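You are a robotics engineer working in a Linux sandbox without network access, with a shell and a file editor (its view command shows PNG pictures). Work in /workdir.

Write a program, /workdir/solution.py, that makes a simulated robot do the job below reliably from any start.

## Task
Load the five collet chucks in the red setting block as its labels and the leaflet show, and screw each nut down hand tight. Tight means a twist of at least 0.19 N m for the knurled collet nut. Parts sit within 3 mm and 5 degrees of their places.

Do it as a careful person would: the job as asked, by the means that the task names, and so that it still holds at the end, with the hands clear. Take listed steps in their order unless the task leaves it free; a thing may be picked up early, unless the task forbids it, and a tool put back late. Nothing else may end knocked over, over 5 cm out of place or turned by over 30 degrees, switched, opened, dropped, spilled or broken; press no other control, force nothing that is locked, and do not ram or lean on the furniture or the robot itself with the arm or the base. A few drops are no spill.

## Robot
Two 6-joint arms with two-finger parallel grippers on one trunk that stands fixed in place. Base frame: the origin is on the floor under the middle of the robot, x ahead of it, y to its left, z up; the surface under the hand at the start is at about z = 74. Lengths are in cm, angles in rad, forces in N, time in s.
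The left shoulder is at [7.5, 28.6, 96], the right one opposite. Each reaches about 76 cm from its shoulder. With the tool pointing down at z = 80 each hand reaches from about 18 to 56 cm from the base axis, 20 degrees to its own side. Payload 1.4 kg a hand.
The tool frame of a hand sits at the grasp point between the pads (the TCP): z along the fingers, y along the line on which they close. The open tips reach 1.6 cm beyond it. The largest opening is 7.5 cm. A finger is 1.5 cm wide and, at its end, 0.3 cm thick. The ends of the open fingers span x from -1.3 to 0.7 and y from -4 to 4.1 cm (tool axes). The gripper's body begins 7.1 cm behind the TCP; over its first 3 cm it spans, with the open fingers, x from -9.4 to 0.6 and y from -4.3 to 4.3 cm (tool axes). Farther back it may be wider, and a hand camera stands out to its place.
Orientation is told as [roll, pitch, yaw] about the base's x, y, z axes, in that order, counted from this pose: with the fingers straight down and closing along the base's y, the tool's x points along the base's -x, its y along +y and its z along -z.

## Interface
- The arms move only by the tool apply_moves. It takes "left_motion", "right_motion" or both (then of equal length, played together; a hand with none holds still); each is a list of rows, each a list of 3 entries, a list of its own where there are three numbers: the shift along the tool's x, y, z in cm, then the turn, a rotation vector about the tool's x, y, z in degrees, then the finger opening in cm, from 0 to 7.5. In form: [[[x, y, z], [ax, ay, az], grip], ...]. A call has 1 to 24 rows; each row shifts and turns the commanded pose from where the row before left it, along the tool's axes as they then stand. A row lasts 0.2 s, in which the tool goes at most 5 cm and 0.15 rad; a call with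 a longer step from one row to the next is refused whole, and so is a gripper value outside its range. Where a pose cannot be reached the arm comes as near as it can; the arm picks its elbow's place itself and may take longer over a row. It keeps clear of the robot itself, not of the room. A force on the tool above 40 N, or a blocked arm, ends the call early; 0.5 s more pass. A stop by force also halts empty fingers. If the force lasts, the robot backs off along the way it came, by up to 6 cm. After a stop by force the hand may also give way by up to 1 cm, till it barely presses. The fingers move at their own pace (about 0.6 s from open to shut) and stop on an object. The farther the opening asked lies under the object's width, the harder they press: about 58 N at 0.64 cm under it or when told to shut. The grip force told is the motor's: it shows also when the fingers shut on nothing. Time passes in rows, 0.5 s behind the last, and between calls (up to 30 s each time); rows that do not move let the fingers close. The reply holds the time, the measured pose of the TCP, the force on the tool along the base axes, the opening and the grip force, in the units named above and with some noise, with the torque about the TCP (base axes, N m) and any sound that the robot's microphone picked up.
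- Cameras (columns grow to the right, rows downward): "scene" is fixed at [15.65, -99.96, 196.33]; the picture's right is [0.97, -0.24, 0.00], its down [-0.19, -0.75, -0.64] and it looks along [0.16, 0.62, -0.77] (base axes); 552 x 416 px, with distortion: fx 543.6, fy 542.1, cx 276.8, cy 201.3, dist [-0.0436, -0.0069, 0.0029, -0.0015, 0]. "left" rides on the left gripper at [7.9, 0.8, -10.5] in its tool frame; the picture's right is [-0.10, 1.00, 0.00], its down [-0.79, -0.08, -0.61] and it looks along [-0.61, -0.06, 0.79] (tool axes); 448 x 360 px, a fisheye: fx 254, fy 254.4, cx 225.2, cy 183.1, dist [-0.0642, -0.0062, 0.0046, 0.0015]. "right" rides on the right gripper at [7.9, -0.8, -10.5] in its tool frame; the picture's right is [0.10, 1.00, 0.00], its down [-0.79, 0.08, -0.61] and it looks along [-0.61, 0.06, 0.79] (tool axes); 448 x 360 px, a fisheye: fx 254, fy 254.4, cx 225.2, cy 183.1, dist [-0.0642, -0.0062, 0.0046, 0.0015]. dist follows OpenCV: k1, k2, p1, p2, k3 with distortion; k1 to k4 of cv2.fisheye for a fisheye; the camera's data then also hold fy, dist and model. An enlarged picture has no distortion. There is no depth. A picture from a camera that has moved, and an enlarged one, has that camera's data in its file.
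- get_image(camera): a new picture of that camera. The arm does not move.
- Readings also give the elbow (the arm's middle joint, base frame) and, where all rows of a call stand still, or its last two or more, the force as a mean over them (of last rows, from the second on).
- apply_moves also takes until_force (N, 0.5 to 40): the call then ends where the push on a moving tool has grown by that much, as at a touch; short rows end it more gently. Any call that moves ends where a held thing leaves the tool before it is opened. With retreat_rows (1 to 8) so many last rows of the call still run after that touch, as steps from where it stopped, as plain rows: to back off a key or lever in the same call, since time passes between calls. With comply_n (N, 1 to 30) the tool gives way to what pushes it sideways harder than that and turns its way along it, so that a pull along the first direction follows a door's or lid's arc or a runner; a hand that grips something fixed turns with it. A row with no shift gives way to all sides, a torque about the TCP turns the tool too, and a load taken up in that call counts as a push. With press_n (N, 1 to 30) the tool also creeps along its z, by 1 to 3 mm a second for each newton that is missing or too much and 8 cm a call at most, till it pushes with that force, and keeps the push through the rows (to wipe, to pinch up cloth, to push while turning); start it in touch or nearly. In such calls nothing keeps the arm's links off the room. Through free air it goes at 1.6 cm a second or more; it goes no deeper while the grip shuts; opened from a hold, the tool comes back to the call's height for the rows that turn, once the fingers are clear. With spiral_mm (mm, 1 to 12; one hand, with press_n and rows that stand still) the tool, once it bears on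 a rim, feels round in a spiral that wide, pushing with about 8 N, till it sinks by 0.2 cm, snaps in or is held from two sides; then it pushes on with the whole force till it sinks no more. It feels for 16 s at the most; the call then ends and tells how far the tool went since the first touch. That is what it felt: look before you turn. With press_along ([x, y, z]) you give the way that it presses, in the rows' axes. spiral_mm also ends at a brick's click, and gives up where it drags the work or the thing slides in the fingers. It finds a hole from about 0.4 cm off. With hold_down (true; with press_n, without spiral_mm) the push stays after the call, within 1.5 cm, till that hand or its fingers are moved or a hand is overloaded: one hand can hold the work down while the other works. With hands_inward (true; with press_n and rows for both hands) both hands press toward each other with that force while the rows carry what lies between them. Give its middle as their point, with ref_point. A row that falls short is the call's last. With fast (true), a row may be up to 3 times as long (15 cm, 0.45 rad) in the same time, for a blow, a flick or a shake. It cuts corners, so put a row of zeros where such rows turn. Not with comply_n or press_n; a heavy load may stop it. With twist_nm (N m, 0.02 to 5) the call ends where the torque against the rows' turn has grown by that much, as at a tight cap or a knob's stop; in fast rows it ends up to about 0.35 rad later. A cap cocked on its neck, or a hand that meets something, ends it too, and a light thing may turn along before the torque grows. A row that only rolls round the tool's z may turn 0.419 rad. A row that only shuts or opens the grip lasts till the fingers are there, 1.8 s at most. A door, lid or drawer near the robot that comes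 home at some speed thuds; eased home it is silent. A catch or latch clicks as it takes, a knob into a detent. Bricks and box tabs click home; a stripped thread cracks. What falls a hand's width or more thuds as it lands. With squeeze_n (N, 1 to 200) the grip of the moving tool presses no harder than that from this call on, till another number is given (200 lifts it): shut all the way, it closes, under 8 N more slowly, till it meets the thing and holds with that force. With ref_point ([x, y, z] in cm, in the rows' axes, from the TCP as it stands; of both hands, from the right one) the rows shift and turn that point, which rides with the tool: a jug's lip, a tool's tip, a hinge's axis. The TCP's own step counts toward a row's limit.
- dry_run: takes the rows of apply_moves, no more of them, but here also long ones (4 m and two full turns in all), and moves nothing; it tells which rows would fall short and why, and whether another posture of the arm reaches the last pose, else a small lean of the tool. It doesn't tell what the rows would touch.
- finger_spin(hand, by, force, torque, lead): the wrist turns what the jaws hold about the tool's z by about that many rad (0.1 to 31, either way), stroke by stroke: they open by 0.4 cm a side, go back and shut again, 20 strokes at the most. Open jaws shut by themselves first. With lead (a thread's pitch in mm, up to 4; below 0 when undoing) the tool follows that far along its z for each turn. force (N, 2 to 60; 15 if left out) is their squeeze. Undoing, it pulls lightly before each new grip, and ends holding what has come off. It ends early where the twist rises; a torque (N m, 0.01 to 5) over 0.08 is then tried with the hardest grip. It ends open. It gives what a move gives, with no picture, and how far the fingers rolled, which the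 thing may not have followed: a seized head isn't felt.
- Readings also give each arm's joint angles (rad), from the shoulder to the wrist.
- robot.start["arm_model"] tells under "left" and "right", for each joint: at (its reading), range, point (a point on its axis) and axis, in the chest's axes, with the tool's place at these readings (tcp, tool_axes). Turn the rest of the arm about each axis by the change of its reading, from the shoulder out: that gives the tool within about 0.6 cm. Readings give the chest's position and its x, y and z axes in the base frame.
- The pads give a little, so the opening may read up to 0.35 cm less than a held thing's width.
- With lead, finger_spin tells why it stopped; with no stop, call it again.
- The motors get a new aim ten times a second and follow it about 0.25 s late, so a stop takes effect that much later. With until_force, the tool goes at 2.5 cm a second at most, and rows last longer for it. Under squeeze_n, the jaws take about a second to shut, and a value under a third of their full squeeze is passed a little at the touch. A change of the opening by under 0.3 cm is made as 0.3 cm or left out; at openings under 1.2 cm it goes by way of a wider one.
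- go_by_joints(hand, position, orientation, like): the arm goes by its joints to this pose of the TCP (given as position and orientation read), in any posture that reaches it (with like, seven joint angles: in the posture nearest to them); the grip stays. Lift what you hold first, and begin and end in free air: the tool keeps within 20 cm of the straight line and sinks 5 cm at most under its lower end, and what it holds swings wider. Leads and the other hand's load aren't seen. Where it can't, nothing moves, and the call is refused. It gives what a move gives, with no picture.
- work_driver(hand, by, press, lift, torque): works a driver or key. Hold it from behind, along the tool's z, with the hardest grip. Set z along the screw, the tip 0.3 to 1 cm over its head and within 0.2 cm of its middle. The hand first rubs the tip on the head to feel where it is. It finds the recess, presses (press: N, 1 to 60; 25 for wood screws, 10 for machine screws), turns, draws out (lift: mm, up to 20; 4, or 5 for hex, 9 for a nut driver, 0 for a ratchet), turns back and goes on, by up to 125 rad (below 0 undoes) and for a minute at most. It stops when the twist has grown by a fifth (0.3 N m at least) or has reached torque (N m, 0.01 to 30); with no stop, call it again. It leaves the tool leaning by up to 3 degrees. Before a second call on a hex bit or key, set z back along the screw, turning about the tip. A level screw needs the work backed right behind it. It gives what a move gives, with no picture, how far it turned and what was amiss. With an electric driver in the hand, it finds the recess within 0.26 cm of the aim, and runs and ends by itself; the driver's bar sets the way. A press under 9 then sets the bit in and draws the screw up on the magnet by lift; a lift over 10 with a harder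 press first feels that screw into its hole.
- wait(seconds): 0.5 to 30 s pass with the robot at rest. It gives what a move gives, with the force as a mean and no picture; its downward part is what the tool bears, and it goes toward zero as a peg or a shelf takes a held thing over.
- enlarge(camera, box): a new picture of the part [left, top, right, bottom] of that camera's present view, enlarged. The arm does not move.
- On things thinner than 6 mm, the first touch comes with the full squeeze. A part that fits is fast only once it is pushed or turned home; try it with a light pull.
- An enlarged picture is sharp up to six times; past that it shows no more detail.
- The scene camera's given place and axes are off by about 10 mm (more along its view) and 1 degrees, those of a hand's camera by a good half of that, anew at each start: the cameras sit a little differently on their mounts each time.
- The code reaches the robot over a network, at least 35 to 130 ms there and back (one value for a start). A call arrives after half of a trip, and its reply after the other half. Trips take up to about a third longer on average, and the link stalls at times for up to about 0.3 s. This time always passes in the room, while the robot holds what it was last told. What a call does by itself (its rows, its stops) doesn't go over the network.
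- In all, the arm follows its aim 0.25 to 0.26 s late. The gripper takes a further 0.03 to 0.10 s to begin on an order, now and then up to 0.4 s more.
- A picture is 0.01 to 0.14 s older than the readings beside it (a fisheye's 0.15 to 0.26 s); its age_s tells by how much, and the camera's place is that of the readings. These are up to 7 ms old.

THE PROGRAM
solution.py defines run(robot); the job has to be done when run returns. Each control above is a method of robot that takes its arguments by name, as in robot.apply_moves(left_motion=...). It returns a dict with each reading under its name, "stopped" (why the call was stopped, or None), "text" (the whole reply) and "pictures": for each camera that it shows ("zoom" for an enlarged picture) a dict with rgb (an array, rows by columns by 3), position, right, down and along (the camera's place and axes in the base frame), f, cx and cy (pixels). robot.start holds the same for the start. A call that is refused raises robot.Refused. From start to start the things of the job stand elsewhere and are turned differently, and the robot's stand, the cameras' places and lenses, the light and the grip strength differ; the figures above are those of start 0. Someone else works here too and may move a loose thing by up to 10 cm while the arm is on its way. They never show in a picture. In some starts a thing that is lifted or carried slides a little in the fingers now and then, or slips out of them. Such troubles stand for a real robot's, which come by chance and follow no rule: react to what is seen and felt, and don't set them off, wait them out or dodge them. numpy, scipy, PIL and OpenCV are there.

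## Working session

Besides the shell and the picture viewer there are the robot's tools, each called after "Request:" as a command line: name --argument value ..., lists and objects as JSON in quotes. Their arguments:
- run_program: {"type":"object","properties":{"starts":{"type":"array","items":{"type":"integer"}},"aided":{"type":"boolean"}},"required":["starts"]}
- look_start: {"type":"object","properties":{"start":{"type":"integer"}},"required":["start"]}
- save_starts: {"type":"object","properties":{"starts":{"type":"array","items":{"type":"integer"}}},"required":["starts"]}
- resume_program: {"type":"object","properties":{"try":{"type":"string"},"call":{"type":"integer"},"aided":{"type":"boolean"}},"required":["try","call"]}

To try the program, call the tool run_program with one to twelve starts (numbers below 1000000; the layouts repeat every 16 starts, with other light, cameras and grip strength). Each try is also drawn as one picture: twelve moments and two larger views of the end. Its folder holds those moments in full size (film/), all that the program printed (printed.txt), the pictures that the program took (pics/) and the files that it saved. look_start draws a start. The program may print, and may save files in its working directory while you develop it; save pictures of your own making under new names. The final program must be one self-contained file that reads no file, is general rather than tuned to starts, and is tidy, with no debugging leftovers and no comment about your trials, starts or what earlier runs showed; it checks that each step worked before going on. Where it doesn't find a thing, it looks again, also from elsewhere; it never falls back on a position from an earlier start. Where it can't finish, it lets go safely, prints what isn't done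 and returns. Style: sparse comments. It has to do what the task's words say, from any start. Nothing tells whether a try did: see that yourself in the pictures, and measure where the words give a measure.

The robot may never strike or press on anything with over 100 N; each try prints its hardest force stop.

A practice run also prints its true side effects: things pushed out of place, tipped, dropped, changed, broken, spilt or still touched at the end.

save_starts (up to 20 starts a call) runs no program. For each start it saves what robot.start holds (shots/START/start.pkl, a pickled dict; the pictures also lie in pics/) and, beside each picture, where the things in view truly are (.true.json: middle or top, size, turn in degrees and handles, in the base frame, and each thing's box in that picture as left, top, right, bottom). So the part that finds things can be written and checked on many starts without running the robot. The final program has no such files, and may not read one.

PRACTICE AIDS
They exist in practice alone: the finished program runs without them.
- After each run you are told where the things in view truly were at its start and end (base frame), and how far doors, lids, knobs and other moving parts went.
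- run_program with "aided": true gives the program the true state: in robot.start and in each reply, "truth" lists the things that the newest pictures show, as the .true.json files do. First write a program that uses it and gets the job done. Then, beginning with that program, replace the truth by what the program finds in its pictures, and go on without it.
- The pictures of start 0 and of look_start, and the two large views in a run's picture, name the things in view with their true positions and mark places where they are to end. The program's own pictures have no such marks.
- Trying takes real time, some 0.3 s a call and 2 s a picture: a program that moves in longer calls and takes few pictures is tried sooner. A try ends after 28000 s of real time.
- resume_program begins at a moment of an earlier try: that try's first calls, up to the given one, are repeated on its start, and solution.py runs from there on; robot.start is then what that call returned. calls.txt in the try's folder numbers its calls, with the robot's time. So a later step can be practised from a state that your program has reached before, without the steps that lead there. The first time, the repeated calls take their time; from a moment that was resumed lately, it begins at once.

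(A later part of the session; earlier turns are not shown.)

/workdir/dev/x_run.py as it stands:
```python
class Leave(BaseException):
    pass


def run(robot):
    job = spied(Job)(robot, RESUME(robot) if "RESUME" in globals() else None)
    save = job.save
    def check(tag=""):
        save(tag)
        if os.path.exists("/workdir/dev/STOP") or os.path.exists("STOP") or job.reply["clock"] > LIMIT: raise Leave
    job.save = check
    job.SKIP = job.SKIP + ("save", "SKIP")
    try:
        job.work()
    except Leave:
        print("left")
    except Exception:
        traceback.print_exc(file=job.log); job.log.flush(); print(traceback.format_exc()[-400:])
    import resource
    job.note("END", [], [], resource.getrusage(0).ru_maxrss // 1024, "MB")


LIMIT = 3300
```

```bash
cd /workdir/dev; awk '/^\[956 /{f=1} /^\[1100 /{f=0} f' ../runs/022_start62/log.txt | grep -E "twist|locate|surround|TROUBLE|tightened" | cut -c1-150 | head -40;  awk '/^\[1980 /{f=1} f' ../runs/022_start71/log.txt | grep -E "twist|locate|surround|TROUBLE|tightened" | cut -c1-150 | tail -24
```

```text
[956 t1336 r2683 c75] n219_locate 0.79 0.69 [ 0.02  0.   -0.52] [-0.01 -0.    1.  ]
[956 t1336 r2683 c75] tightened 2 4.09 -0.52
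[991 t1379 r2770 c77] n230_locate 0.76 0.64 [ 0.07 -0.05  0.03] [-0.01  0.02  1.  ]
[994 t1388 r2781 c77] n231_surround left 3.14 -108.00 0.84 [ 0.12 -0.08  0.14]
[1000 t1400 r2804 c77] twist 3.38 -108.00 -107.25 -0.05 [-7.6  1.  -0.4] [-0.06  0.01  0.06] None
[1004 t1411 r2825 c77] twist 3.43 -108.00 -107.58 -0.08 [-8.7  1.5  0.1] [-0.04  0.02  0.14] None
[1008 t1423 r2848 c77] twist 3.34 -108.00 -107.11 -0.03 [-12.2   3.2  -1. ] [-0.01  0.02  0.14] None
[1012 t1435 r2870 c77] twist 3.43 -108.00 -107.22 -0.05 [-5.   0.7  0.1] [0.01 0.   0.09] None
[1016 t1446 r2883 c77] twist 3.36 -108.00 -107.11 -0.06 [ 1.9  0.4 -0.4] [-0.05  0.06  0.05] None
[1020 t1458 r2906 c78] twist 3.41 -108.00 -107.49 -0.06 [-5.4  1.7 -0.4] [-0.02  0.    0.09] None
[1024 t1470 r2944 c78] twist 3.38 -108.00 -107.67 -0.05 [-7.3  0.1  0.3] [-0.03  0.06  0.13] None
[1028 t1481 r2978 c78] twist 3.36 -108.00 -107.43 -0.11 [-5.6  2.   0.1] [ 0.   -0.08  0.07] None
[1032 t1493 r3013 c78] twist 3.43 -108.00 -107.23 -0.05 [-6.7  0.5  0.2] [-0.05  0.04  0.12] None
[1036 t1504 r3049 c78] twist 3.34 -108.00 -107.73 -0.09 [ 3.2 -0.7  0.6] [-0.03 -0.01  0.09] None
[1040 t1515 r3082 c78] twist 3.43 -108.00 -107.66 -0.07 [-0.7 -0.4  0.3] [0.   0.01 0.13] None
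[1044 t1526 r3120 c78] twist 3.36 -108.00 -107.61 -0.01 [0.9 0.7 0.8] [-0.05  0.07  0.09] None
[1048 t1535 r3150 c78] twist 3.43 -57.35 -56.60 -0.02 [ 1.6 -1.   1.1] [-0.04  0.11  0.1 ] None
[1052 t1545 r3183 c78] twist 3.43 -50.42 -49.96 0.00 [ 4.9 -1.7  2.5] [-0.02  0.05  0.09] None
[1056 t1558 r3233 c78] twist 3.34 -50.42 -48.00 -0.02 [-5.5  1.3 -0.1] [ 0.04 -0.1   0.33] None
  call 1060 apply_moves {'twist_nm': 0.35} -> stopped in row 20 (left hand): the held thing left the tool; the commanded pose is now the measured one
[1060 t1571 r3276 c78] twist 0.19 -50.42 -42.78 0.59 [0.3 2.1 1.3] [-0.09  0.02  0.08] stopped in row 20 (left hand): the held thing left the tool; th
[1060 t1571 r3276 c78] TROUBLE stopped in row 20 (left hand): the held thing left the tool; the commanded pose is now the measured one
[1066 t1575 r3294 c78] n232_locate 0.74 0.72 [-0.01  0.02 -0.45] [-0.02  0.01  1.  ]
[1068 t1580 r3306 c79] n233_surround left 3.61 -108.00 0.87 [0.05 0.04 0.15]
  call 1073 apply_moves {'twist_nm': 0.35} -> stopped in row 6 (left hand): the torque grew by the amount asked; the commanded pose is now the measure
[1073 t1588 r3332 c79] twist 3.43 -50.42 -6.54 0.02 [-1.   0.4 -0.9] [0.05 0.03 0.02] stopped in row 6 (left hand): the torque grew by the amount aske
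  call 1077 apply_moves {'twist_nm': 0.35} -> stopped in row 4 (left hand): the torque grew by the amount asked; the commanded pose is now the measure
[1077 t1592 r3346 c79] twist 3.38 -50.42 -0.51 0.04 [-3.6  1.9 -2.4] [0.03 0.01 0.03] stopped in row 4 (left hand): the torque grew by the amount aske
[1083 t1597 r3361 c79] n234_locate 0.79 0.68 [ 0.05  0.04 -0.57] [-0.02 -0.01  1.  ]
[1083 t1597 r3361 c79] tightened 2 4.17 -0.57
[1115 t1636 r3505 c81] n245_locate 0.80 0.66 [0.03 0.   0.06] [-0.01  0.    1.  ]
[1118 t1643 r3522 c81] n246_surround right 5.59 -96.00 0.72 [ 0.05 -0.    0.02]
[1126 t1657 r3560 c81] twist 3.38 -96.00 -95.45 -0.07 [-5.8 -5.  -0.1] [-0.05 -0.02  0.12] None
[1130 t1667 r3582 c81] twist 3.38 -96.00 -95.50 -0.06 [-9.7 -5.5  0.3] [-0.04  0.03  0.09] None
[1134 t1678 r3598 c81] twist 3.43 -96.00 -95.51 -0.05 [-10.3  -5.8   0.3] [-0.03 -0.01  0.01] None
[1138 t1688 r3611 c81] twist 3.43 -96.00 -95.31 -0.05 [-7.5 -5.4  0. ] [-0.07 -0.01  0.05] None
[1142 t1699 r3625 c81] twist 3.41 -96.00 -95.33 -0.11 [-4.7 -3.6  0. ] [-0.09  0.03  0.08] None
[1146 t1709 r3655 c81] twist 3.34 -96.00 -95.85 -0.01 [5.9 2.1 1. ] [0.13 0.   0.1 ] None
[1150 t1720 r3684 c81] twist 3.34 -96.00 -95.62 -0.01 [3.9 2.4 0.5] [-0.09  0.1   0.05] None
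[1154 t1730 r3706 c81] twist 3.38 -96.00 -95.96 0.01 [5.3 1.6 0.9] [ 0.04 -0.03  0.01] None
[2035 t3199 r5735 c110] twist 3.35 -72.00 -71.21 -0.03 [-3.6 -3.2  0.5] [-0.1  -0.05  0.08] None
[2039 t3208 r5744 c110] twist 3.40 -72.00 -71.14 -0.02 [7.5 6.6 2.7] [-0.04  0.18  0.12] None
[2043 t3218 r5753 c110] twist 3.41 -72.00 -71.45 -0.06 [-6.4 -3.1  0.2] [-0.02  0.05  0.14] None
[2047 t3227 r5766 c110] twist 3.33 -72.00 -71.55 -0.04 [-4.1 -3.4  0. ] [-0.07 -0.06  0.08] None
[2051 t3236 r5780 c110] twist 3.42 -72.00 -71.43 -0.09 [-10.1  -6.6   0.3] [-0.04 -0.05  0.05] None
[2055 t3246 r5791 c110] twist 3.38 -72.00 -71.56 -0.02 [-4.7 -3.6  0.8] [0.13 0.01 0.08] None
[2059 t3255 r5800 c110] twist 3.37 -72.00 -71.20 -0.11 [-10.8  -6.1   0. ] [-0.04 -0.05  0.1 ] None
[2063 t3264 r5809 c110] twist 3.43 -72.00 -71.28 -0.03 [-5.  -1.8  0.4] [-0.09  0.    0.11] None
[2067 t3274 r5820 c110] twist 3.35 -72.00 -71.69 -0.05 [-6.4 -4.8  0.2] [-0.01 -0.03  0.1 ] None
[2071 t3283 r5829 c110] twist 3.33 -72.00 -71.37 -0.03 [-4.2 -3.2 -0.5] [-0.08 -0.03  0.08] None
[2075 t3292 r5838 c110] twist 3.42 -72.00 -71.23 -0.02 [-4.6 -3.8 -0.1] [-0.04  0.    0.06] None
[2079 t3301 r5848 c110] twist 3.33 -72.00 -71.41 0.02 [-3.9 -2.7 -0.9] [-0.01 -0.01  0.07] None
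[2083 t3310 r5858 c110] twist 3.33 -72.00 -71.34 -0.12 [-3.4 -1.8 -0.4] [-0.05 -0.01  0.08] None
[2087 t3320 r5868 c110] twist 3.42 -72.00 -71.38 -0.04 [-5.8 -4.  -0.8] [-0.06 -0.05  0.07] None
[2091 t3330 r5878 c110] twist 3.33 -72.00 -71.39 -0.09 [-9.4 -7.2  0.1] [0.06 0.03 0.11] None
[2095 t3338 r5887 c110] twist 3.38 -72.00 -71.01 -0.02 [-4.  -2.6  0.5] [-0.06 -0.02  0.07] None
[2099 t3348 r5897 c110] twist 3.43 -72.00 -71.43 -0.05 [-0.6 -1.6 -0.4] [-0.06  0.04  0.1 ] None
[2103 t3358 r5908 c110] twist 3.33 -72.00 -71.29 -0.10 [-3.7 -3.1  0.9] [-0.01  0.    0.12] None
[2107 t3366 r5917 c111] twist 3.34 -62.08 -61.13 -0.09 [-5.9 -4.8 -0.1] [ 0.05 -0.06  0.09] None
[2111 t3377 r5930 c111] twist 3.33 -50.42 -49.62 -0.12 [-4.6 -2.1 -0.2] [ 0.   -0.11  0.05] None
[2115 t3388 r5942 c111] twist 3.40 -50.42 -49.63 -0.09 [ 0.7 -0.8 -0.5] [0.1  0.14 0.2 ] None
  call 2119 apply_moves {'twist_nm': 0.35} -> stopped in row 22 (right hand): the held thing left the tool; the commanded pose is now the measured one
[2119 t3403 r5958 c111] twist 0.56 -50.42 -47.80 0.87 [0.5 0.5 1. ] [ 0.04 -0.04  0.03] stopped in row 22 (right hand): the held thing left the tool; 
[2119 t3403 r5958 c111] TROUBLE stopped in row 22 (right hand): the held thing left the tool; the commanded pose is now the measured one
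```

```bash
cd /workdir/dev; ls; wc -l src/*.py; cat ed.py build.py
```

```text
__pycache__
build.py
calls.py
e1.py
e2.py
e3.py
e4.py
e5.py
e6.py
ed.py
fitk.py
fitk2.py
g1.py
g2.py
g3.py
g4.py
g5.py
harness.py
kin0.py
linkfit.py
m.py
mock.py
par.sh
pick_survey.py
prep.py
q.py
sfm.py
sol.py
src
st.py
t_cal.py
t_find.py
t_plan.py
top.py
util.py
x_common.py
x_data.py
x_fine.py
x_geo.py
x_phys1.py
x_phys2.py
x_run.py
x_survey.py
   123 src/00_head.py
   130 src/10_arm.py
    57 src/20_view.py
   147 src/22_shape.py
    56 src/24_parts.py
    74 src/26_hand.py
   192 src/30_calib.py
   114 src/35_fit.py
   428 src/40_find.py
    85 src/44_route.py
   209 src/45_plan.py
    96 src/50_body.py
    17 src/60_survey.py
    90 src/65_hands.py
   271 src/70_handle.py
   326 src/80_job.py
  2415 total
def sub(f,a,b,n=1):
    import glob
    p=glob.glob('/workdir/dev/src/'+f+'*')[0];s=open(p).read();assert s.count(a)>=1,(f,a);assert n==0 or s.count(a)==1,('many',f,a);open(p,'w').write(s.replace(a,b))
def redo(f,name,new):
    """replace a whole def (top-level or method) by name"""
    import glob,re
    p=glob.glob('/workdir/dev/src/'+f+'*')[0];s=open(p).read()
    m=re.search(r'^( *)def %s\(.*?\n(?=\n*(?:\1\S|\S|\Z))'%name,s,re.S|re.M);assert m,name
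    open(p,'w').write(s[:m.start()]+new.strip('\n')+'\n'*bool(new.strip())+s[m.end():])
"""build.py [extras]: dev build (notes kept).  build.py final: the tidy file."""
import glob,sys,re
def text(extra=()):
    return ''.join(open(f).read().strip('\n')+'\n\n\n' for f in sorted(glob.glob('/workdir/dev/src/*.py'))+list(extra))
def final():
    s=text().replace('    def note(self, *what):\n        pass\n\n','')
    return ''.join(l for l in s.splitlines(True) if not re.match(r'\s*self\.(note|save)\(',l))
if __name__=='__main__':
    open('/workdir/dev/sol.py','w').write(text(['/workdir/dev/harness.py']))
    if sys.argv[1:]==['live']:
        s=text(['/workdir/dev/harness.py']);compile(s,'live','exec');open('/workdir/dev/live.py','w').write(s);sys.argv.pop()
    s=final() if sys.argv[1:]==['final'] else text(['/workdir/dev/'+f for f in ['harness.py','x_run.py']+sys.argv[1:]])
    compile(s,'solution','exec');open('/workdir/solution.py','w').write(s.rstrip()+'\n')
```

```bash
cd /workdir/dev; cat src/80_job.py
```

```text
# ---------------------------------------------------------------- the job

CLUTTER = Thing("clutter", Shape(boxes=[span((15, 90), 80, (BENCH, BENCH + 4))]), frame())
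PITCH, NUT_TRAVEL, NUT_TURN = 0.15, 0.62, 26.0


class Station:
    """A pocket of the block, and the parts that are in it."""

    def __init__(self, block, pocket, size):
        self.block, self.size, self.parts, self.done, self.turned = block, size, {}, set(), 0.0
        self.base = block.pose @ frame(pos=np.r_[pocket, 0.75])

    def needs(self, kind):
        return kind, self.size * (kind in ("collet", "cutter"))

    def seat(self, kind):
        holder, height, mouth, drop = {"chuck": (None, 0, 6.9, 0.85), "collet": ("chuck", 10.25, 2.28, 1.2),
                                       "cutter": ("collet", 10.25, 3.66, 0.8),
                                       "nut": ("chuck", 12.35, CUTTERS[self.size].length - 2.1, 0)}[kind]
        return Seat(shifted(self.base, height * Z), self.parts.get(holder, self.block), mouth, drop)


class Job(Handler):
    def __init__(self, robot):
        super().__init__(robot)
        self.stations, self.mishaps = [], (Trouble, robot.Refused, ValueError, cv2.error)

    def loose(self, kind):
        return [t for t in self.resting() if t.kind == kind and all(t is not s.parts.get(kind) for s in self.stations)]

    def missing(self):
        wanted = Counter(station.needs(kind) for station in self.stations for kind in KINDS)
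        return list((wanted - Counter((thing.kind, thing.size) for thing in self.things)).elements())

    def survey(self, poses):
        """Pictures of the whole bench from both hands, taken from high above it."""
        views = []
        for pair in zip(poses, poses[::-1]):
            for arm in self.arms:
                arm.assume_free()
            self.drive({arm: [own_side(arm, q)] for arm, q in zip(self.arms, pair)})
            views += [Body.look(self, arm) for arm in self.arms]
        return views

    def get_bearings(self):
        """Looks over the bench, and again from other places if the block is not made out."""
        right = self.arms[1]
        self.drive({right: [own_side(right, PARK)]})
        for poses in (SURVEY, SURVEY[::-1] + [0, -0.08, 0, 0.08, 0.1, 0], SURVEY + [0, -0.08, 0, 0.08, -0.1, 0]):
            views = self.survey(poses)
            with contextlib.suppress(*self.mishaps):
                self.make_out(views)
                self.find_all(views)
            if self.stations:
                return
        raise Trouble("the setting block cannot be made out")

    def make_out(self, views):
        """Learns the arms' errors and finds the fixtures and the block's labels."""
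        tracks, tips, cloud = calibrate(views, self.arms)
        self.things = find_fixtures(Evidence(views), cloud)
        level(views, self.arms, tracks, tips, [thing for thing in self.things if thing.kind in FIXTURES])
        evidence, block = Evidence(views), self.things[0]
        self.bench = bench_outline(evidence)
        self.stations = [Station(block, pocket, size) for pocket, size in zip(POCKETS, read_labels(evidence, block))]

    def find_all(self, views):
        """Finds the missing parts in pictures of the whole bench, and looks closer where these leave doubt."""
        evidence = Evidence(views, self.resting(), self.bench)
        sure, doubtful = find_parts(evidence, self.missing())
        self.things += sure
        self.note("found", [], [], sure, "doubtful", doubtful, "missing", self.missing())
        spots = [thing.middle for thing in doubtful[:2]] + leftovers(evidence) if self.missing() else []
        seen = []
        for spot in spots:
            if self.missing() and len(seen) < 8 and all(norm(spot - other) > 7 for other in seen):
                seen.append(spot)
                self.inspect(spot)

    def inspect(self, spot):
        """Looks for missing parts round a spot, from three sides."""
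        views, arms = [], sorted(self.arms, key=lambda arm: -arm.side * spot[1])
        for arm in [arms[0], arms[0], arms[int(abs(spot[1]) < 20)], arms[0]]:
            arm.grip = 7.5
            if len(views) < 3 and self.watch(arm, ring(spot, 3, [1.5]), [view.eye for view in views], [CLUTTER], steep=1.1, far=25):
                views.append(self.look(arm))
        sure, doubtful = find_parts(Evidence(views, self.resting(), self.bench, spot[:2], 18), self.missing())
        self.things += sure
        self.note("inspect", views, sure + doubtful, spot, sure, [t.rating for t in sure], doubtful, [t.rating for t in doubtful])

    def sweep(self):
        """Looks over the whole bench again."""
        views = []
        for arm in self.arms:
            arm.grip = 7.5
            self.park(self.other(arm))
            for q in own_side(arm, SURVEY):
                if clearance(*arm_balls(arm, q, hand_balls(7.5)), self.in_the_way(arm), 3.0) > 2.0 and self.travel(arm, q):
                    views.append(self.look(arm))
        for old in [thing for thing in self.things[1:] if thing.kind in FIXTURES]:
            others = [thing for thing in self.things if thing.kind in PAINT and thing is not old]
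            if fit(old, best_views(old, views, self.things, 8), leeway((0.3, 0.3, 0), 0, 0.01), 0.6, blockers=self.things) < 0.6 * old.rating:
                old.pose = (find_fixture(old.kind, Evidence(views), others) or old).pose
        self.find_all(views)

    def search(self, kind):
        """Looks where parts were last seen, and then everywhere."""
        while self.hints and self.missing():
            self.inspect(self.hints.pop())
        self.hints = []
        if any(other == kind for other, _ in self.missing()):
            self.sweep()
        if not self.loose(kind):
            raise NotFound(f"a {kind} is not to be found")

    def deliver(self, arm, seat, station=None):
        part = arm.load
        self.put(arm, seat, station.parts["cutter"] if station and part.kind == "nut" else None)
        if station:
            station.parts[part.kind] = part
        elif self.recheck(part, self.look_at(arm, part.corners, 2.0), 0.4, 1.0) < 0.5:
            self.lose(part)

    def transfer(self, move, station=None):
        self.note("MOVE", [], [], move.part, move.arm, move.cost, "to", station and station.size, move.seat.place[:3, 3], move.grip[2, 3], np.degrees(np.arccos(-move.grip[2, 2])))
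        self.pick(move)
        self.deliver(move.arm, move.seat, station)

    def fetch(self, part, stations):
        """Brings a part from an awkward place to a better one, if there is a way."""
        planner, seats = self.planner(), [s.seat(part.kind) for s in stations if s.needs(part.kind)[1] == part.size]
        move = planner.relay(part, seats) or planner.relay(part, seats, True)
        if move:
            self.transfer(move)
        return bool(move)

    def fetch_early(self, stage):
        """Brings forward the parts that will be out of reach once the block has been filled up to their turn."""
        if self.missing() and stage != KINDS[0]:
            self.sweep()
        things = [thing for thing in self.things if thing.kind in PAINT]
        for kind in KINDS:
            planner = Planner(self.arms, things, self.bench)
            for part in self.loose(kind) if KINDS.index(kind) > KINDS.index(stage) and kind != "cutter" else ():
                if planner.least_take(part) > AWKWARD:
                    self.fetch(part, self.stations)
            things = things + [new_part(*s.needs(kind), s.seat(kind).pose()) for s in self.stations]

    def place_next(self, kind, stations):
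        """Puts the handiest part of this kind in, or moves it to a better place first."""
        planner, parts = self.planner(), self.loose(kind)
        if not parts or self.hints:
            return self.search(kind)
        moves = {(part, station): planner.move(part, station.seat(kind))
                 for part in parts for station in stations if station.needs(kind)[1] == part.size}
        table = [[min(moves[part, station].cost, 12) if (part, station) in moves else NEVER for station in stations] for part in parts]
        pairs = sorted(((parts[i], stations[j]) for i, j in zip(*linear_sum_assignment(table))), key=lambda pair: moves[pair].cost)
        options = [(moves[pairs[0]], pairs[0][1])]
        for tight, (part, station) in itertools.product((False, True), pairs):
            if min(move.cost for move, _ in options) > (3 * AWKWARD if tight or len(options) > 1 else AWKWARD + 2 * self.whim):
                relay = planner.relay(part, [s.seat(kind) for s in stations if (part, s) in moves][:3], tight)
                options += [(relay, None)] * bool(relay)
                options += [(planner.move(part, station.seat(kind), True), station)] if tight and kind in ("chuck", "cutter") else []
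        move, station = min(options, key=lambda option: option[0].cost)
        if move.cost < NEVER:
            return self.transfer(move, station)
        part = pairs[0][0]
        neighbours = [t for other in KINDS for t in self.loose(other) if t is not part and norm(t.middle - part.middle) < 14]
        if not any(self.fetch(t, self.stations) for t in sorted(neighbours, key=lambda t: part.distance(t.middle)) if t.kind != "cutter"):
            raise Trouble(f"no hand can take the {kind}")

    def gone(self, station, part):
        del station.parts[part.kind]
        self.lose(part)
        return Trouble(f"the {part.kind} is not in its seat")

    def engage(self, station):
        """Presses on a chuck and turns it until its slots drop over the keys."""
        chuck, seat = station.parts["chuck"], station.seat("chuck")
        for _ in range(7):
            height = self.locate(chuck, seat, (0, seat.drop))
            if height is None:
                raise self.gone(station, chuck)
            chuck.pose = seat.pose(seat.drop * (height > 0.35))
            if height <= 0.35:
                return
            arm, foot, stroke = self.surround(chuck, -2.9, chuck)
            width, arm.lever = arm.grip, carry(inverse(arm.tool), [foot])[0]
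            self.set_grip(arm, 0, squeeze_n=40)
            self.slide(arm, arm.tool, weight=-8.0)
            if self.twist(arm, foot, stroke, 0.3)[1]:
                self.slide(arm, swung(arm.tool, about(Z, 0.04), foot))
            self.let_go(arm, width)
        raise Trouble("the chuck does not drop over the keys")

    def tighten(self, station):
        """Screws a nut down, slowly towards the end, until the torque stops two strokes in a row."""
        nut, seat = station.parts["nut"], station.seat("nut")
        height = self.locate(nut, seat, (0, -0.3, -NUT_TRAVEL, 0.3))
        if height is None:
            station.turned = 0.0
            raise self.gone(station, nut)
        nut.pose = seat.pose(max(min(height, 0) - 0.1, -NUT_TRAVEL))
        arm, foot, longest = self.surround(nut, -2.05, seat.holder)
        start, width, stops = arm.tool, arm.grip, 0
        limit = max(station.turned, NUT_TURN) + 12
        while stops < 2 and station.turned < limit:
            loose = 0 if stops else NUT_TURN - 2.5 - station.turned
            stroke, speed = max(longest, -max(loose, 0.88)), 0.7 if loose > 0.88 else 0.3
            self.set_grip(arm, 0, squeeze_n=32 if station.turned < NUT_TURN + 5 else 200)
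            before, station.turned = station.turned, station.turned - stroke
            turned, stopped = self.twist(arm, foot, stroke, speed, -0.1 * stroke)
            stops, station.turned = (stops + 1 if turned > -0.7 else 1) * stopped, before - turned
            self.set_grip(arm, width)
            if stops < 2:
                sunk = max(PITCH * turned / (2 * np.pi), seat.place[2, 3] - NUT_TRAVEL - nut.foot[2])
                start, nut.pose = shifted(start, sunk * Z), shifted(nut.pose, sunk * Z)
                way = [swung(start, about(Z, t * turned), foot) for t in np.linspace(1, 0, 12)[1:]]
                self.drive({arm: arm.inverse(np.array(way))[0]}, fresh=True)
        self.let_go(arm, width)
        height, full = self.locate(nut, seat, (0, -0.3, -NUT_TRAVEL)), station.turned > NUT_TURN - 4
        self.note("tightened", [], [], stops, station.turned / 2 / np.pi, height)
        if stops < 2 or height is None or height > (-0.25 if full else -0.42) or not (full or self.whim):
            raise Trouble("the nut is not down tight")

    def finish(self, kind, station):
        """Brings a part that has been put in home, and checks it."""
        part, seat = station.parts[kind], station.seat(kind)
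        if kind == "chuck":
            self.engage(station)
        elif kind == "nut":
            self.tighten(station)
        else:
            height = self.locate(part, seat, (0, seat.drop, 2))
            if height is None:
                raise self.gone(station, part)
            if height > 0.3:
                del station.parts[kind]
                raise Trouble(f"the {kind} is not home")
            part.pose = seat.pose()
        station.done.add(kind)

    def set_aside(self, arm):
        """Puts the held part where its grip allows: a chuck in any free pocket, else back in its holder or on the bench."""
        part = arm.load
        options = [(0, seat, None) for seat in self.planner().rests(part, 30)]
        options += [(-5 if part.origin.holder else 3, part.origin, None)] if part.origin else []
        if part.kind == "chuck" and not self.whim:
            options += [(-9, station.seat("chuck"), station) for station in self.stations if "chuck" not in station.parts]
        if not options:
            raise Trouble(f"there is no room for the {part.kind}")
        _, seat, station = min(options, key=lambda o: o[0] + self.way_in(arm, o[1])[0] + 3 * self.whim * RNG.random())
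        self.note("ASIDE", [], [], part, station and station.size, seat.place[:3, 3], self.way_in(arm, seat)[0])
        self.deliver(arm, seat, station)

    def recover(self):
        """Frees both hands after a step has failed."""
        self.wait()
        for arm in self.arms:
            arm.assume_free()
            if arm.load and abs(arm.load.distance(arm.tool[:3, 3] + arm.width / 2 * arm.tool[:3, 1])) < 2 and arm.width > 0.35:
                balls = part_balls(arm.load, arm.load.pose)
                if clearance(balls[:, :3], balls[:, 3], self.resting(), 1.0) < 0.5:
                    with contextlib.suppress(Trouble):
                        self.slide(arm, shifted(arm.tool, lift_for(arm.load, self.resting()) * Z), 0.3)
                self.set_aside(arm)
            elif arm.grip == 0:
                if arm.load:
                    self.lose(arm.load)
                arm.load = None
                self.let_go(arm, max(arm.width, 1.0) + SPARE)

    def load(self, kind):
        """Does one step of the leaflet at all five pockets."""
        failures, early = 0, True
        for _ in range(60):
            stations = [station for station in self.stations if kind not in station.done]
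            if not stations:
                return
            try:
                if any(arm.load or arm.grip == 0 for arm in self.arms):
                    self.recover()
                begun = [station for station in stations if kind in station.parts]
                if begun:
                    self.finish(kind, begun[0])
                    failures = self.whim = 0
                elif early:
                    self.fetch_early(kind)
                    early = False
                else:
                    self.place_next(kind, stations)
            except self.mishaps as trouble:
                self.note("TROUBLE", [], [], trouble)
                for part in self.loose(trouble.kind) if isinstance(trouble, MixUp) else ():
                    self.lose(part)
                failures += 3 if isinstance(trouble, NotFound) else 1
                self.whim, early = 0.5 * (failures - 1), early and failures < 3
                if failures > 8:
                    raise Trouble(trouble) from None
            self.save()
        raise Trouble(f"the {kind}s cannot all be put in")

    def wind_up(self):
        """Puts down what is still held, and takes the hands away from the work."""
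        for step in (self.recover, self.recover, *(functools.partial(self.park, arm) for arm in self.arms)):
            try:
                step()
            except self.mishaps as trouble:
                print("While clearing the hands:", trouble)

    def work(self):
        try:
            if not self.stations:
                self.get_bearings()
            for kind in KINDS:
                self.load(kind)
        except self.mishaps as trouble:
            print("Stopped:", trouble)
        self.wind_up()
        undone = [f"{kind} for {station.size} mm" for kind in KINDS for station in self.stations if kind not in station.done]
        print("Not done: " + (", ".join(undone) or "the whole job") if undone or not self.stations else "All five chucks are loaded and tight.")


def run(robot):
    Job(robot).work()
```

```bash
cd /workdir/dev; cat src/70_handle.py
```

```text
# ---------------------------------------------------------------- picking up, putting in and turning

HOVER, PAD_GIVE, TWIST = 0.45, 0.135, 0.35
WITHIN = {"chuck": 0.3, "collet": 0.13, "cutter": 0.08, "nut": 0.11}


def ring(centre, radius, heights):
    return np.vstack([centre + radius * about(Z, np.arange(6) * np.pi / 3)[..., 0] + height * Z for height in heights])


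def lined_up(arm, goal):
    """The tool's pose that puts the held part's foot and axis where the goal has them."""
    lean = turn_between(arm.load.axis, goal[:3, 2])
    tool = swung(arm.tool, lean, arm.load.foot) if norm(turn_vector(lean)) > 0.015 else arm.tool
    return shifted(tool, goal[:3, 3] - arm.load.foot)


def best_fit(part, poses, views, free, reach, **options):
    """Fits a part from each of these poses and keeps the best."""
    trials, options["blockers"] = [part.at(pose) for pose in poses], [t for t in options["blockers"] if t is not part]
    for trial in trials:
        trial.rating = fit(trial, views, free, reach, **options)
    best = max(trials, key=lambda trial: trial.rating)
    part.pose = best.pose
    return best.rating


def refit(part, likely, others, views, free, reach, enough, **options):
    """Fits a part from its likely poses; if too few edges are met, other poses get their chance."""
    met = best_fit(part, likely, views, free, reach, **options)
    if met < enough:
        first, better = part.pose, best_fit(part, others, views, free, 0.7, **options)
        part.pose, met = (part.pose, better) if better > met + 0.04 else (first, met)
    return met


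class Handler(Hands):
    def __init__(self, robot):
        super().__init__(robot)
        self.bench, self.hints, self.whim = None, [], 0.0

    def planner(self):
        return Planner(self.arms, self.resting(), self.bench, self.whim)

    def lose(self, part):
        """Forgets where a part is, but keeps the place to look at first."""
        self.hints.append(np.r_[part.middle[:2], BENCH + 2])
        self.things.remove(part)

    def near(self, move, later=()):
        """Brings the open hand near to its grip and takes a picture of the part."""
        tool, move.arm.grip = move.part.pose @ move.grip, move.width + SPARE
        self.go(move.arm, backed(tool, BACK), [tool, *later])
        return self.look_at(move.arm, move.part.corners, 1.5)

    def recheck(self, part, view, shift, reach):
        """Fits a resting part to a picture; gives the share of its edges that were met."""
        poses = [part.pose]
        if part.kind == "chuck" and not part.upright:
            poses += [pose for pose in chuck_rests(part.middle, heading(part.axis)) if pose[:3, 2] @ part.axis < 0.995]
        around = [shifted(part.pose, by) for radius in (0.5, 1.2) for by in ring(0, radius, [0])]
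        return refit(part, poses, around, [view], freedom(part, shift, shift / 6), reach, 0.6, blockers=self.resting() + [TRUNK])

    def line_up(self, arm, tool):
        """Brings the open fingers to just short of a part."""
        if norm(gap(backed(tool, 3.2), arm.tool)[:3]) > 0.25:
            self.settle(arm, backed(tool, 3.2), 0.2, 0.3)

    def close_in(self, arm, tool):
        self.line_up(arm, tool)
        self.settle(arm, backed(tool, 1.2), 0.3, 0.2, 2)
        self.settle(arm, tool, 0.14, 0.1, 2)
        off = gap(tool, arm.tool)[:3]
        if off[2] < -0.5 or norm(off) > 1.0:
            self.slide(arm, backed(arm.tool, BACK), 0.3, fresh=True)
            raise Trouble("the fingers do not get round the part")

    def let_go(self, arm, width):
        """Takes the strain off the arm, opens the hand and backs away."""
        self.slide(arm, arm.tool, weight=0.0, fresh=True)
        self.set_grip(arm, width)
        arm.load = None
        self.slide(arm, backed(arm.tool, BACK), 0.3)

    def verify(self, move, view, lift):
        """Makes sure from close by that a part is where and what it was taken for; gives how far it was off."""
        part, before, blockers = move.part, move.part.at(move.part.pose), self.resting(move.part) + [TRUNK]
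        if len(Probes(part, view, part.middle, blockers, 220).uv) < 30:
            return 0.0
        met = self.recheck(part, view, 0.25, 0.7)
        self.note("pregrasp", [view], [part], met, part.foot - before.foot)
        if met < 0.45 or norm(part.middle - before.middle) > 1.8:
            self.lose(part)
            raise Trouble(f"the {part.kind} is not where it was")
        if part.kind == "collet" and not ring_agrees(part, view, blockers):
            raise MixUp(part)
        tools, widths = (part.pose @ move.grip)[None], np.array([move.width])
        if norm(part.foot - before.foot) > 0.6 and tool_costs(move.arm, tools, widths, lift, blockers, -0.5) >= NEVER:
            raise Trouble(f"the {part.kind} needs another grip")
        return norm(part.middle - before.middle)

    def grasp(self, move):
        """Shuts the fingers on a part and works out how it sits in them."""
        arm, part, square = move.arm, move.part, min(move.width, 2 * move.part.shape.radius)
        self.set_grip(arm, 0, squeeze_n=200)
        self.note("closed", [], [], arm.width, move.width, gap(part.pose @ move.grip, arm.tool))
        if not square - 0.5 < arm.width < move.width + 0.25:
            self.let_go(arm, max(move.width, arm.width) + SPARE)
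            self.lose(part)
            raise Trouble(f"the {part.kind} is not between the fingers")
        if part.kind == "cutter" and abs(arm.width + PAD_GIVE - square) > 0.085 and self.whim < 1:
            self.let_go(arm, move.width + SPARE)
            raise MixUp(part)
        hold, arm.slant = inverse(arm.tool) @ part.pose, abs(move.grip[2, 1])
        centre = carry(hold, [move.height * Z])[0]
        askew = np.clip((arm.width + 0.1 - square) / (move.width - square), 0, 1) if move.width > square + 0.05 else 0
        hold = swung(hold, turn_between(hold[:3, 2], unit(hold[:3, 2] * [1, askew, 1])), centre)
        arm.hold = arm.first_hold = shifted(hold, -centre[1] * Y)
        arm.load, arm.pivot, arm.lever = part, centre * [1, 0, 1], carry(arm.hold, [CHUCK_CENTRE * Z])[0]

    def pick(self, move):
        arm, part = move.arm, move.part
        lift = lift_for(part, self.resting(part))
        self.verify(move, self.near(move, [shifted(part.pose @ move.grip, lift * Z)]), lift)
        for _ in range(3):
            self.line_up(arm, part.pose @ move.grip)
            if self.verify(move, self.look_at(arm, part.corners, 1.5), lift) < 0.35:
                break
        holder = next((t for t in self.things if t.kind in ("rack", "stand") and t.distance(part.point(0, 0, 1)) < 0), None)
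        if holder:
            part.origin = Seat(part.pose, holder, holder.bounds[1][2] - part.foot[2], 0.5)
        elif lift <= 2:
            part.origin = Seat(part.pose)
        self.close_in(arm, part.pose @ move.grip)
        self.grasp(move)
        if part.kind == "chuck":
            self.slide(arm, shifted(arm.tool, 0.2 * Z), weight=CHUCK_WEIGHT)
        self.slide(arm, shifted(arm.tool, lift * Z), 0.3)

    def check_hold(self, arm, views, reach, enough=0.55):
        """Fits the held part to pictures, as it may have slid or swung in the fingers."""
        part, start, axes, pivot = arm.load, arm.load.pose, arm.tool[:3, :3], carry(arm.tool, [arm.pivot])[0]
        free = leeway((0.25, 0.1, 0.25), (0.012 + arm.slant / 2, 0.05), 0.012, axes)
        swings = (0, -0.15, 0.15, -0.3, 0.3) + (-0.45, 0.45, -0.65, 0.65) * (part.kind == "chuck")
        others = [shifted(swung(start, about(axes[:, 1], swing), pivot), -slid * Z) for swing in swings for slid in (0, 0.8, 1.6)]
        met = refit(part, [start], others, views, free, reach, enough, blockers=self.things, centre=pivot)
        self.note("hold", views, [part], met, part.foot - start[:3, 3], np.degrees(gap(start, part.pose)[3:]))
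        part.pose = part.pose if met > 0.3 else start
        arm.hold = inverse(arm.tool) @ part.pose
        arm.lever = carry(arm.hold, [CHUCK_CENTRE * Z])[0]

    def way_in(self, arm, seat):
        """The cost of putting the held part in a seat, the tool's pose there and the height from which it comes down."""
        hold = arm.first_hold if arm.load.kind == "chuck" and not seat.holder else arm.hold
        table, things, lift = (inverse(hold)[None], np.array([arm.width])), self.resting() + [TRUNK], seat.mouth - seat.drop + HIGH_HOVER
        costs = grip_costs(arm, seat.pose(seat.drop), table, lift, things, True)[0]
        if costs.min() >= NEVER:
            costs = 5 + grip_costs(arm, seat.pose(seat.drop + 0.4), table, lift - 1.4, things, True)[0]
        low = seat.pose(seat.drop) @ SPINS[costs.argmin()] @ inverse(hold)
        return costs.min(), low, lift + max(BENCH - (low @ arm.hold)[2, 3], 0)

    def bring(self, arm, seat):
        """Carries the held part to above a seat; the other hand's camera comes to watch."""
        part, (cost, low, lift) = arm.load, self.way_in(arm, seat)
        if cost >= NEVER:
            raise Trouble(f"the {part.kind} cannot be put there in this grip")
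        later = [low, backed(low, BACK)]
        self.go(arm, shifted(low, lift * Z), later)
        if seat.holder:
            spots = ring(seat.pose(seat.mouth)[:3, 3], part.shape.radius * (part.kind != "chuck") + 0.3, (0.2, 1.4))
            keep_off = [thing for tool in later for thing in arm_things(arm, arm.inverse(tool)[0])]
            self.watch(self.other(arm), spots, [arm.camera()[:3, 3]], keep_off, steep=0.45)

    def steer(self, arm, goal, within, tries, speed=0.15):
        """Brings the held part to a pose by the readings, pushing only lightly; gives how far it stays above."""
        for _ in range(tries):
            self.slide(arm, lined_up(arm, goal), speed)
            off = arm.load.foot - goal[:3, 3]
            if norm(off[:2]) < within and abs(off[2]) < 0.2:
                break
        self.note("steer", [], [], _, off, np.degrees(turn_vector(turn_between(arm.load.axis, goal[:3, 2]))))
        return off[2]

    def aim(self, arm, guide, goal):
        """Lines the held part up above the thing that it is to meet, as both cameras see them."""
        part, within = arm.load, WITHIN[arm.load.kind]
        for attempt in range(5):
            spots = [part.foot, part.point(0, 0, min(part.shape.length, 8)), goal[:3, 3] - 2.5 * Z]
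            views = [self.look_at(eye, spots, part.shape.radius + 0.8) for eye in self.arms]
            known = fit(guide, views, leeway(0), 0.45, 0.25, self.things)
            self.note("guide", views, [guide], known)
            self.check_hold(arm, views, 0.3 if attempt else 0.7)
            off = part.foot - goal[:3, 3]
            if norm(off[:2]) < within * (1 + 0.1 * attempt) and abs(off[2]) < 0.3 and part.axis @ goal[:3, 2] > 0.9995:
                return
            self.steer(arm, goal, 0.8 * within, 3)

    def enter(self, arm, seat, guide):
        for _ in range(4):
            self.aim(arm, guide, seat.pose(seat.mouth + HOVER))
            if self.steer(arm, seat.pose(seat.mouth - 0.6), 1.0, 2) < 0.35:
                return
            self.slide(arm, lined_up(arm, seat.pose(seat.mouth + 1.5)), fresh=True)
        raise Trouble(f"the {arm.load.kind} does not go in")

    def put(self, arm, seat, guide=None):
        """Puts the held part into its seat or down on the bench, and lets go."""
        part = arm.load
        self.bring(arm, seat)
        if part.kind == "chuck" and not seat.holder:
            # The bench swings a drooping chuck back to how it was taken.
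            arm.hold, part.pose = arm.first_hold, arm.tool @ arm.first_hold
        elif part.kind == "chuck" or not seat.holder:
            self.check_hold(arm, [self.look_at(eye, part.corners, 2.5) for eye in (self.arms if seat.holder else [arm])], 0.7, 0.65)
            if part.axis @ seat.place[:3, 2] < 0.99:
                self.bring(arm, seat)
        if seat.holder:
            self.enter(arm, seat, guide or seat.holder)
        else:
            self.steer(arm, seat.pose(0.6), 0.5, 2, 0.25)
        if guide:
            self.steer(arm, seat.pose(0.8), 0.2, 1, 0.25)
            self.aim(arm, seat.holder, seat.pose(0.6))
        elif part.foot[2] > seat.pose(seat.drop + 1.5)[2, 3]:
            self.steer(arm, seat.pose(seat.drop + 0.7), 0.2, 1, 0.25)
        self.steer(arm, seat.pose(seat.drop - 0.1), 1.0, 2)
        self.let_go(arm, arm.width + SPARE + 0.1)
        part.pose = seat.pose()

    def locate(self, part, seat, heights):
        """Looks at a part on its holder with both cameras; gives its height above the seat, or None if it is not there."""
        for again in range(3):
            views = [self.look_at(arm, part.at(seat.pose()).corners, 1.5) for arm in self.arms]
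            known = fit(seat.holder, views, leeway(0), 0.45, 0.25, self.things)
            met = best_fit(part, [seat.pose(h) for h in heights], views, leeway((0.08, 0.08, 0.15), 0.012), 0.4, blockers=self.things)
            height = part.foot[2] - seat.place[2, 3]
            self.note("locate", views, [part, seat.holder], known, met, part.foot - seat.place[:3, 3], part.axis)
            part.pose = seat.pose(height)
            if met > 0.42:
                return height
            if again < 2:
                arm = self.arms[again]
                self.watch(arm, ring(part.middle, part.shape.radius + 0.3, (0.5, 1.5)), [view.eye for view in views], steep=0.5)
        return None

    def surround(self, part, angle, holder):
        """Brings an open hand round a seated part so that it can turn it; gives the arm, the axis' foot and a stroke's angle."""
        move, stroke = self.planner().turn(part, angle)
        if move.cost >= NEVER:
            raise Trouble(f"no hand can turn the {part.kind}")
        tool = part.pose @ move.grip
        view = self.near(move, [swung(tool, about(Z, t * stroke), part.foot) for t in (0.25, 0.5, 0.75, 1)])
        eye = view.eye.copy()
        known = fit(holder, [view], leeway(0), 0.45, 0.25, self.things)
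        error = (view.eye - eye) * (known > 0.4)
        self.note("surround", [view], [holder, part], move.arm, move.cost, np.degrees(stroke), known, error)
        self.close_in(move.arm, shifted(tool, -error))
        return move.arm, part.foot - error, stroke

    def twist(self, arm, foot, angle, speed, sink=0.0):
        """One stroke about an upright axis; gives how far it went and whether the torque stopped it."""
        start = arm.tool
        way = [shifted(swung(start, about(Z, t * angle), foot), -t * sink * Z) for t in np.linspace(0, 1, 15)[1:]]
        stopped = self.drive({arm: arm.inverse(np.array(way))[0]}, speed, twist_nm=TWIST)
        turned = wrap(turn_vector(arm.tool[:3, :3] @ start[:3, :3].T)[2] - angle / 2) + angle / 2
        self.note("twist", [], [], arm.width, np.degrees(angle), np.degrees(turned), arm.tool[2, 3] - start[2, 3], *self.feel(arm), stopped)
        if stopped and "torque" not in stopped:
            raise Trouble(stopped)
        return turned, bool(stopped)
```

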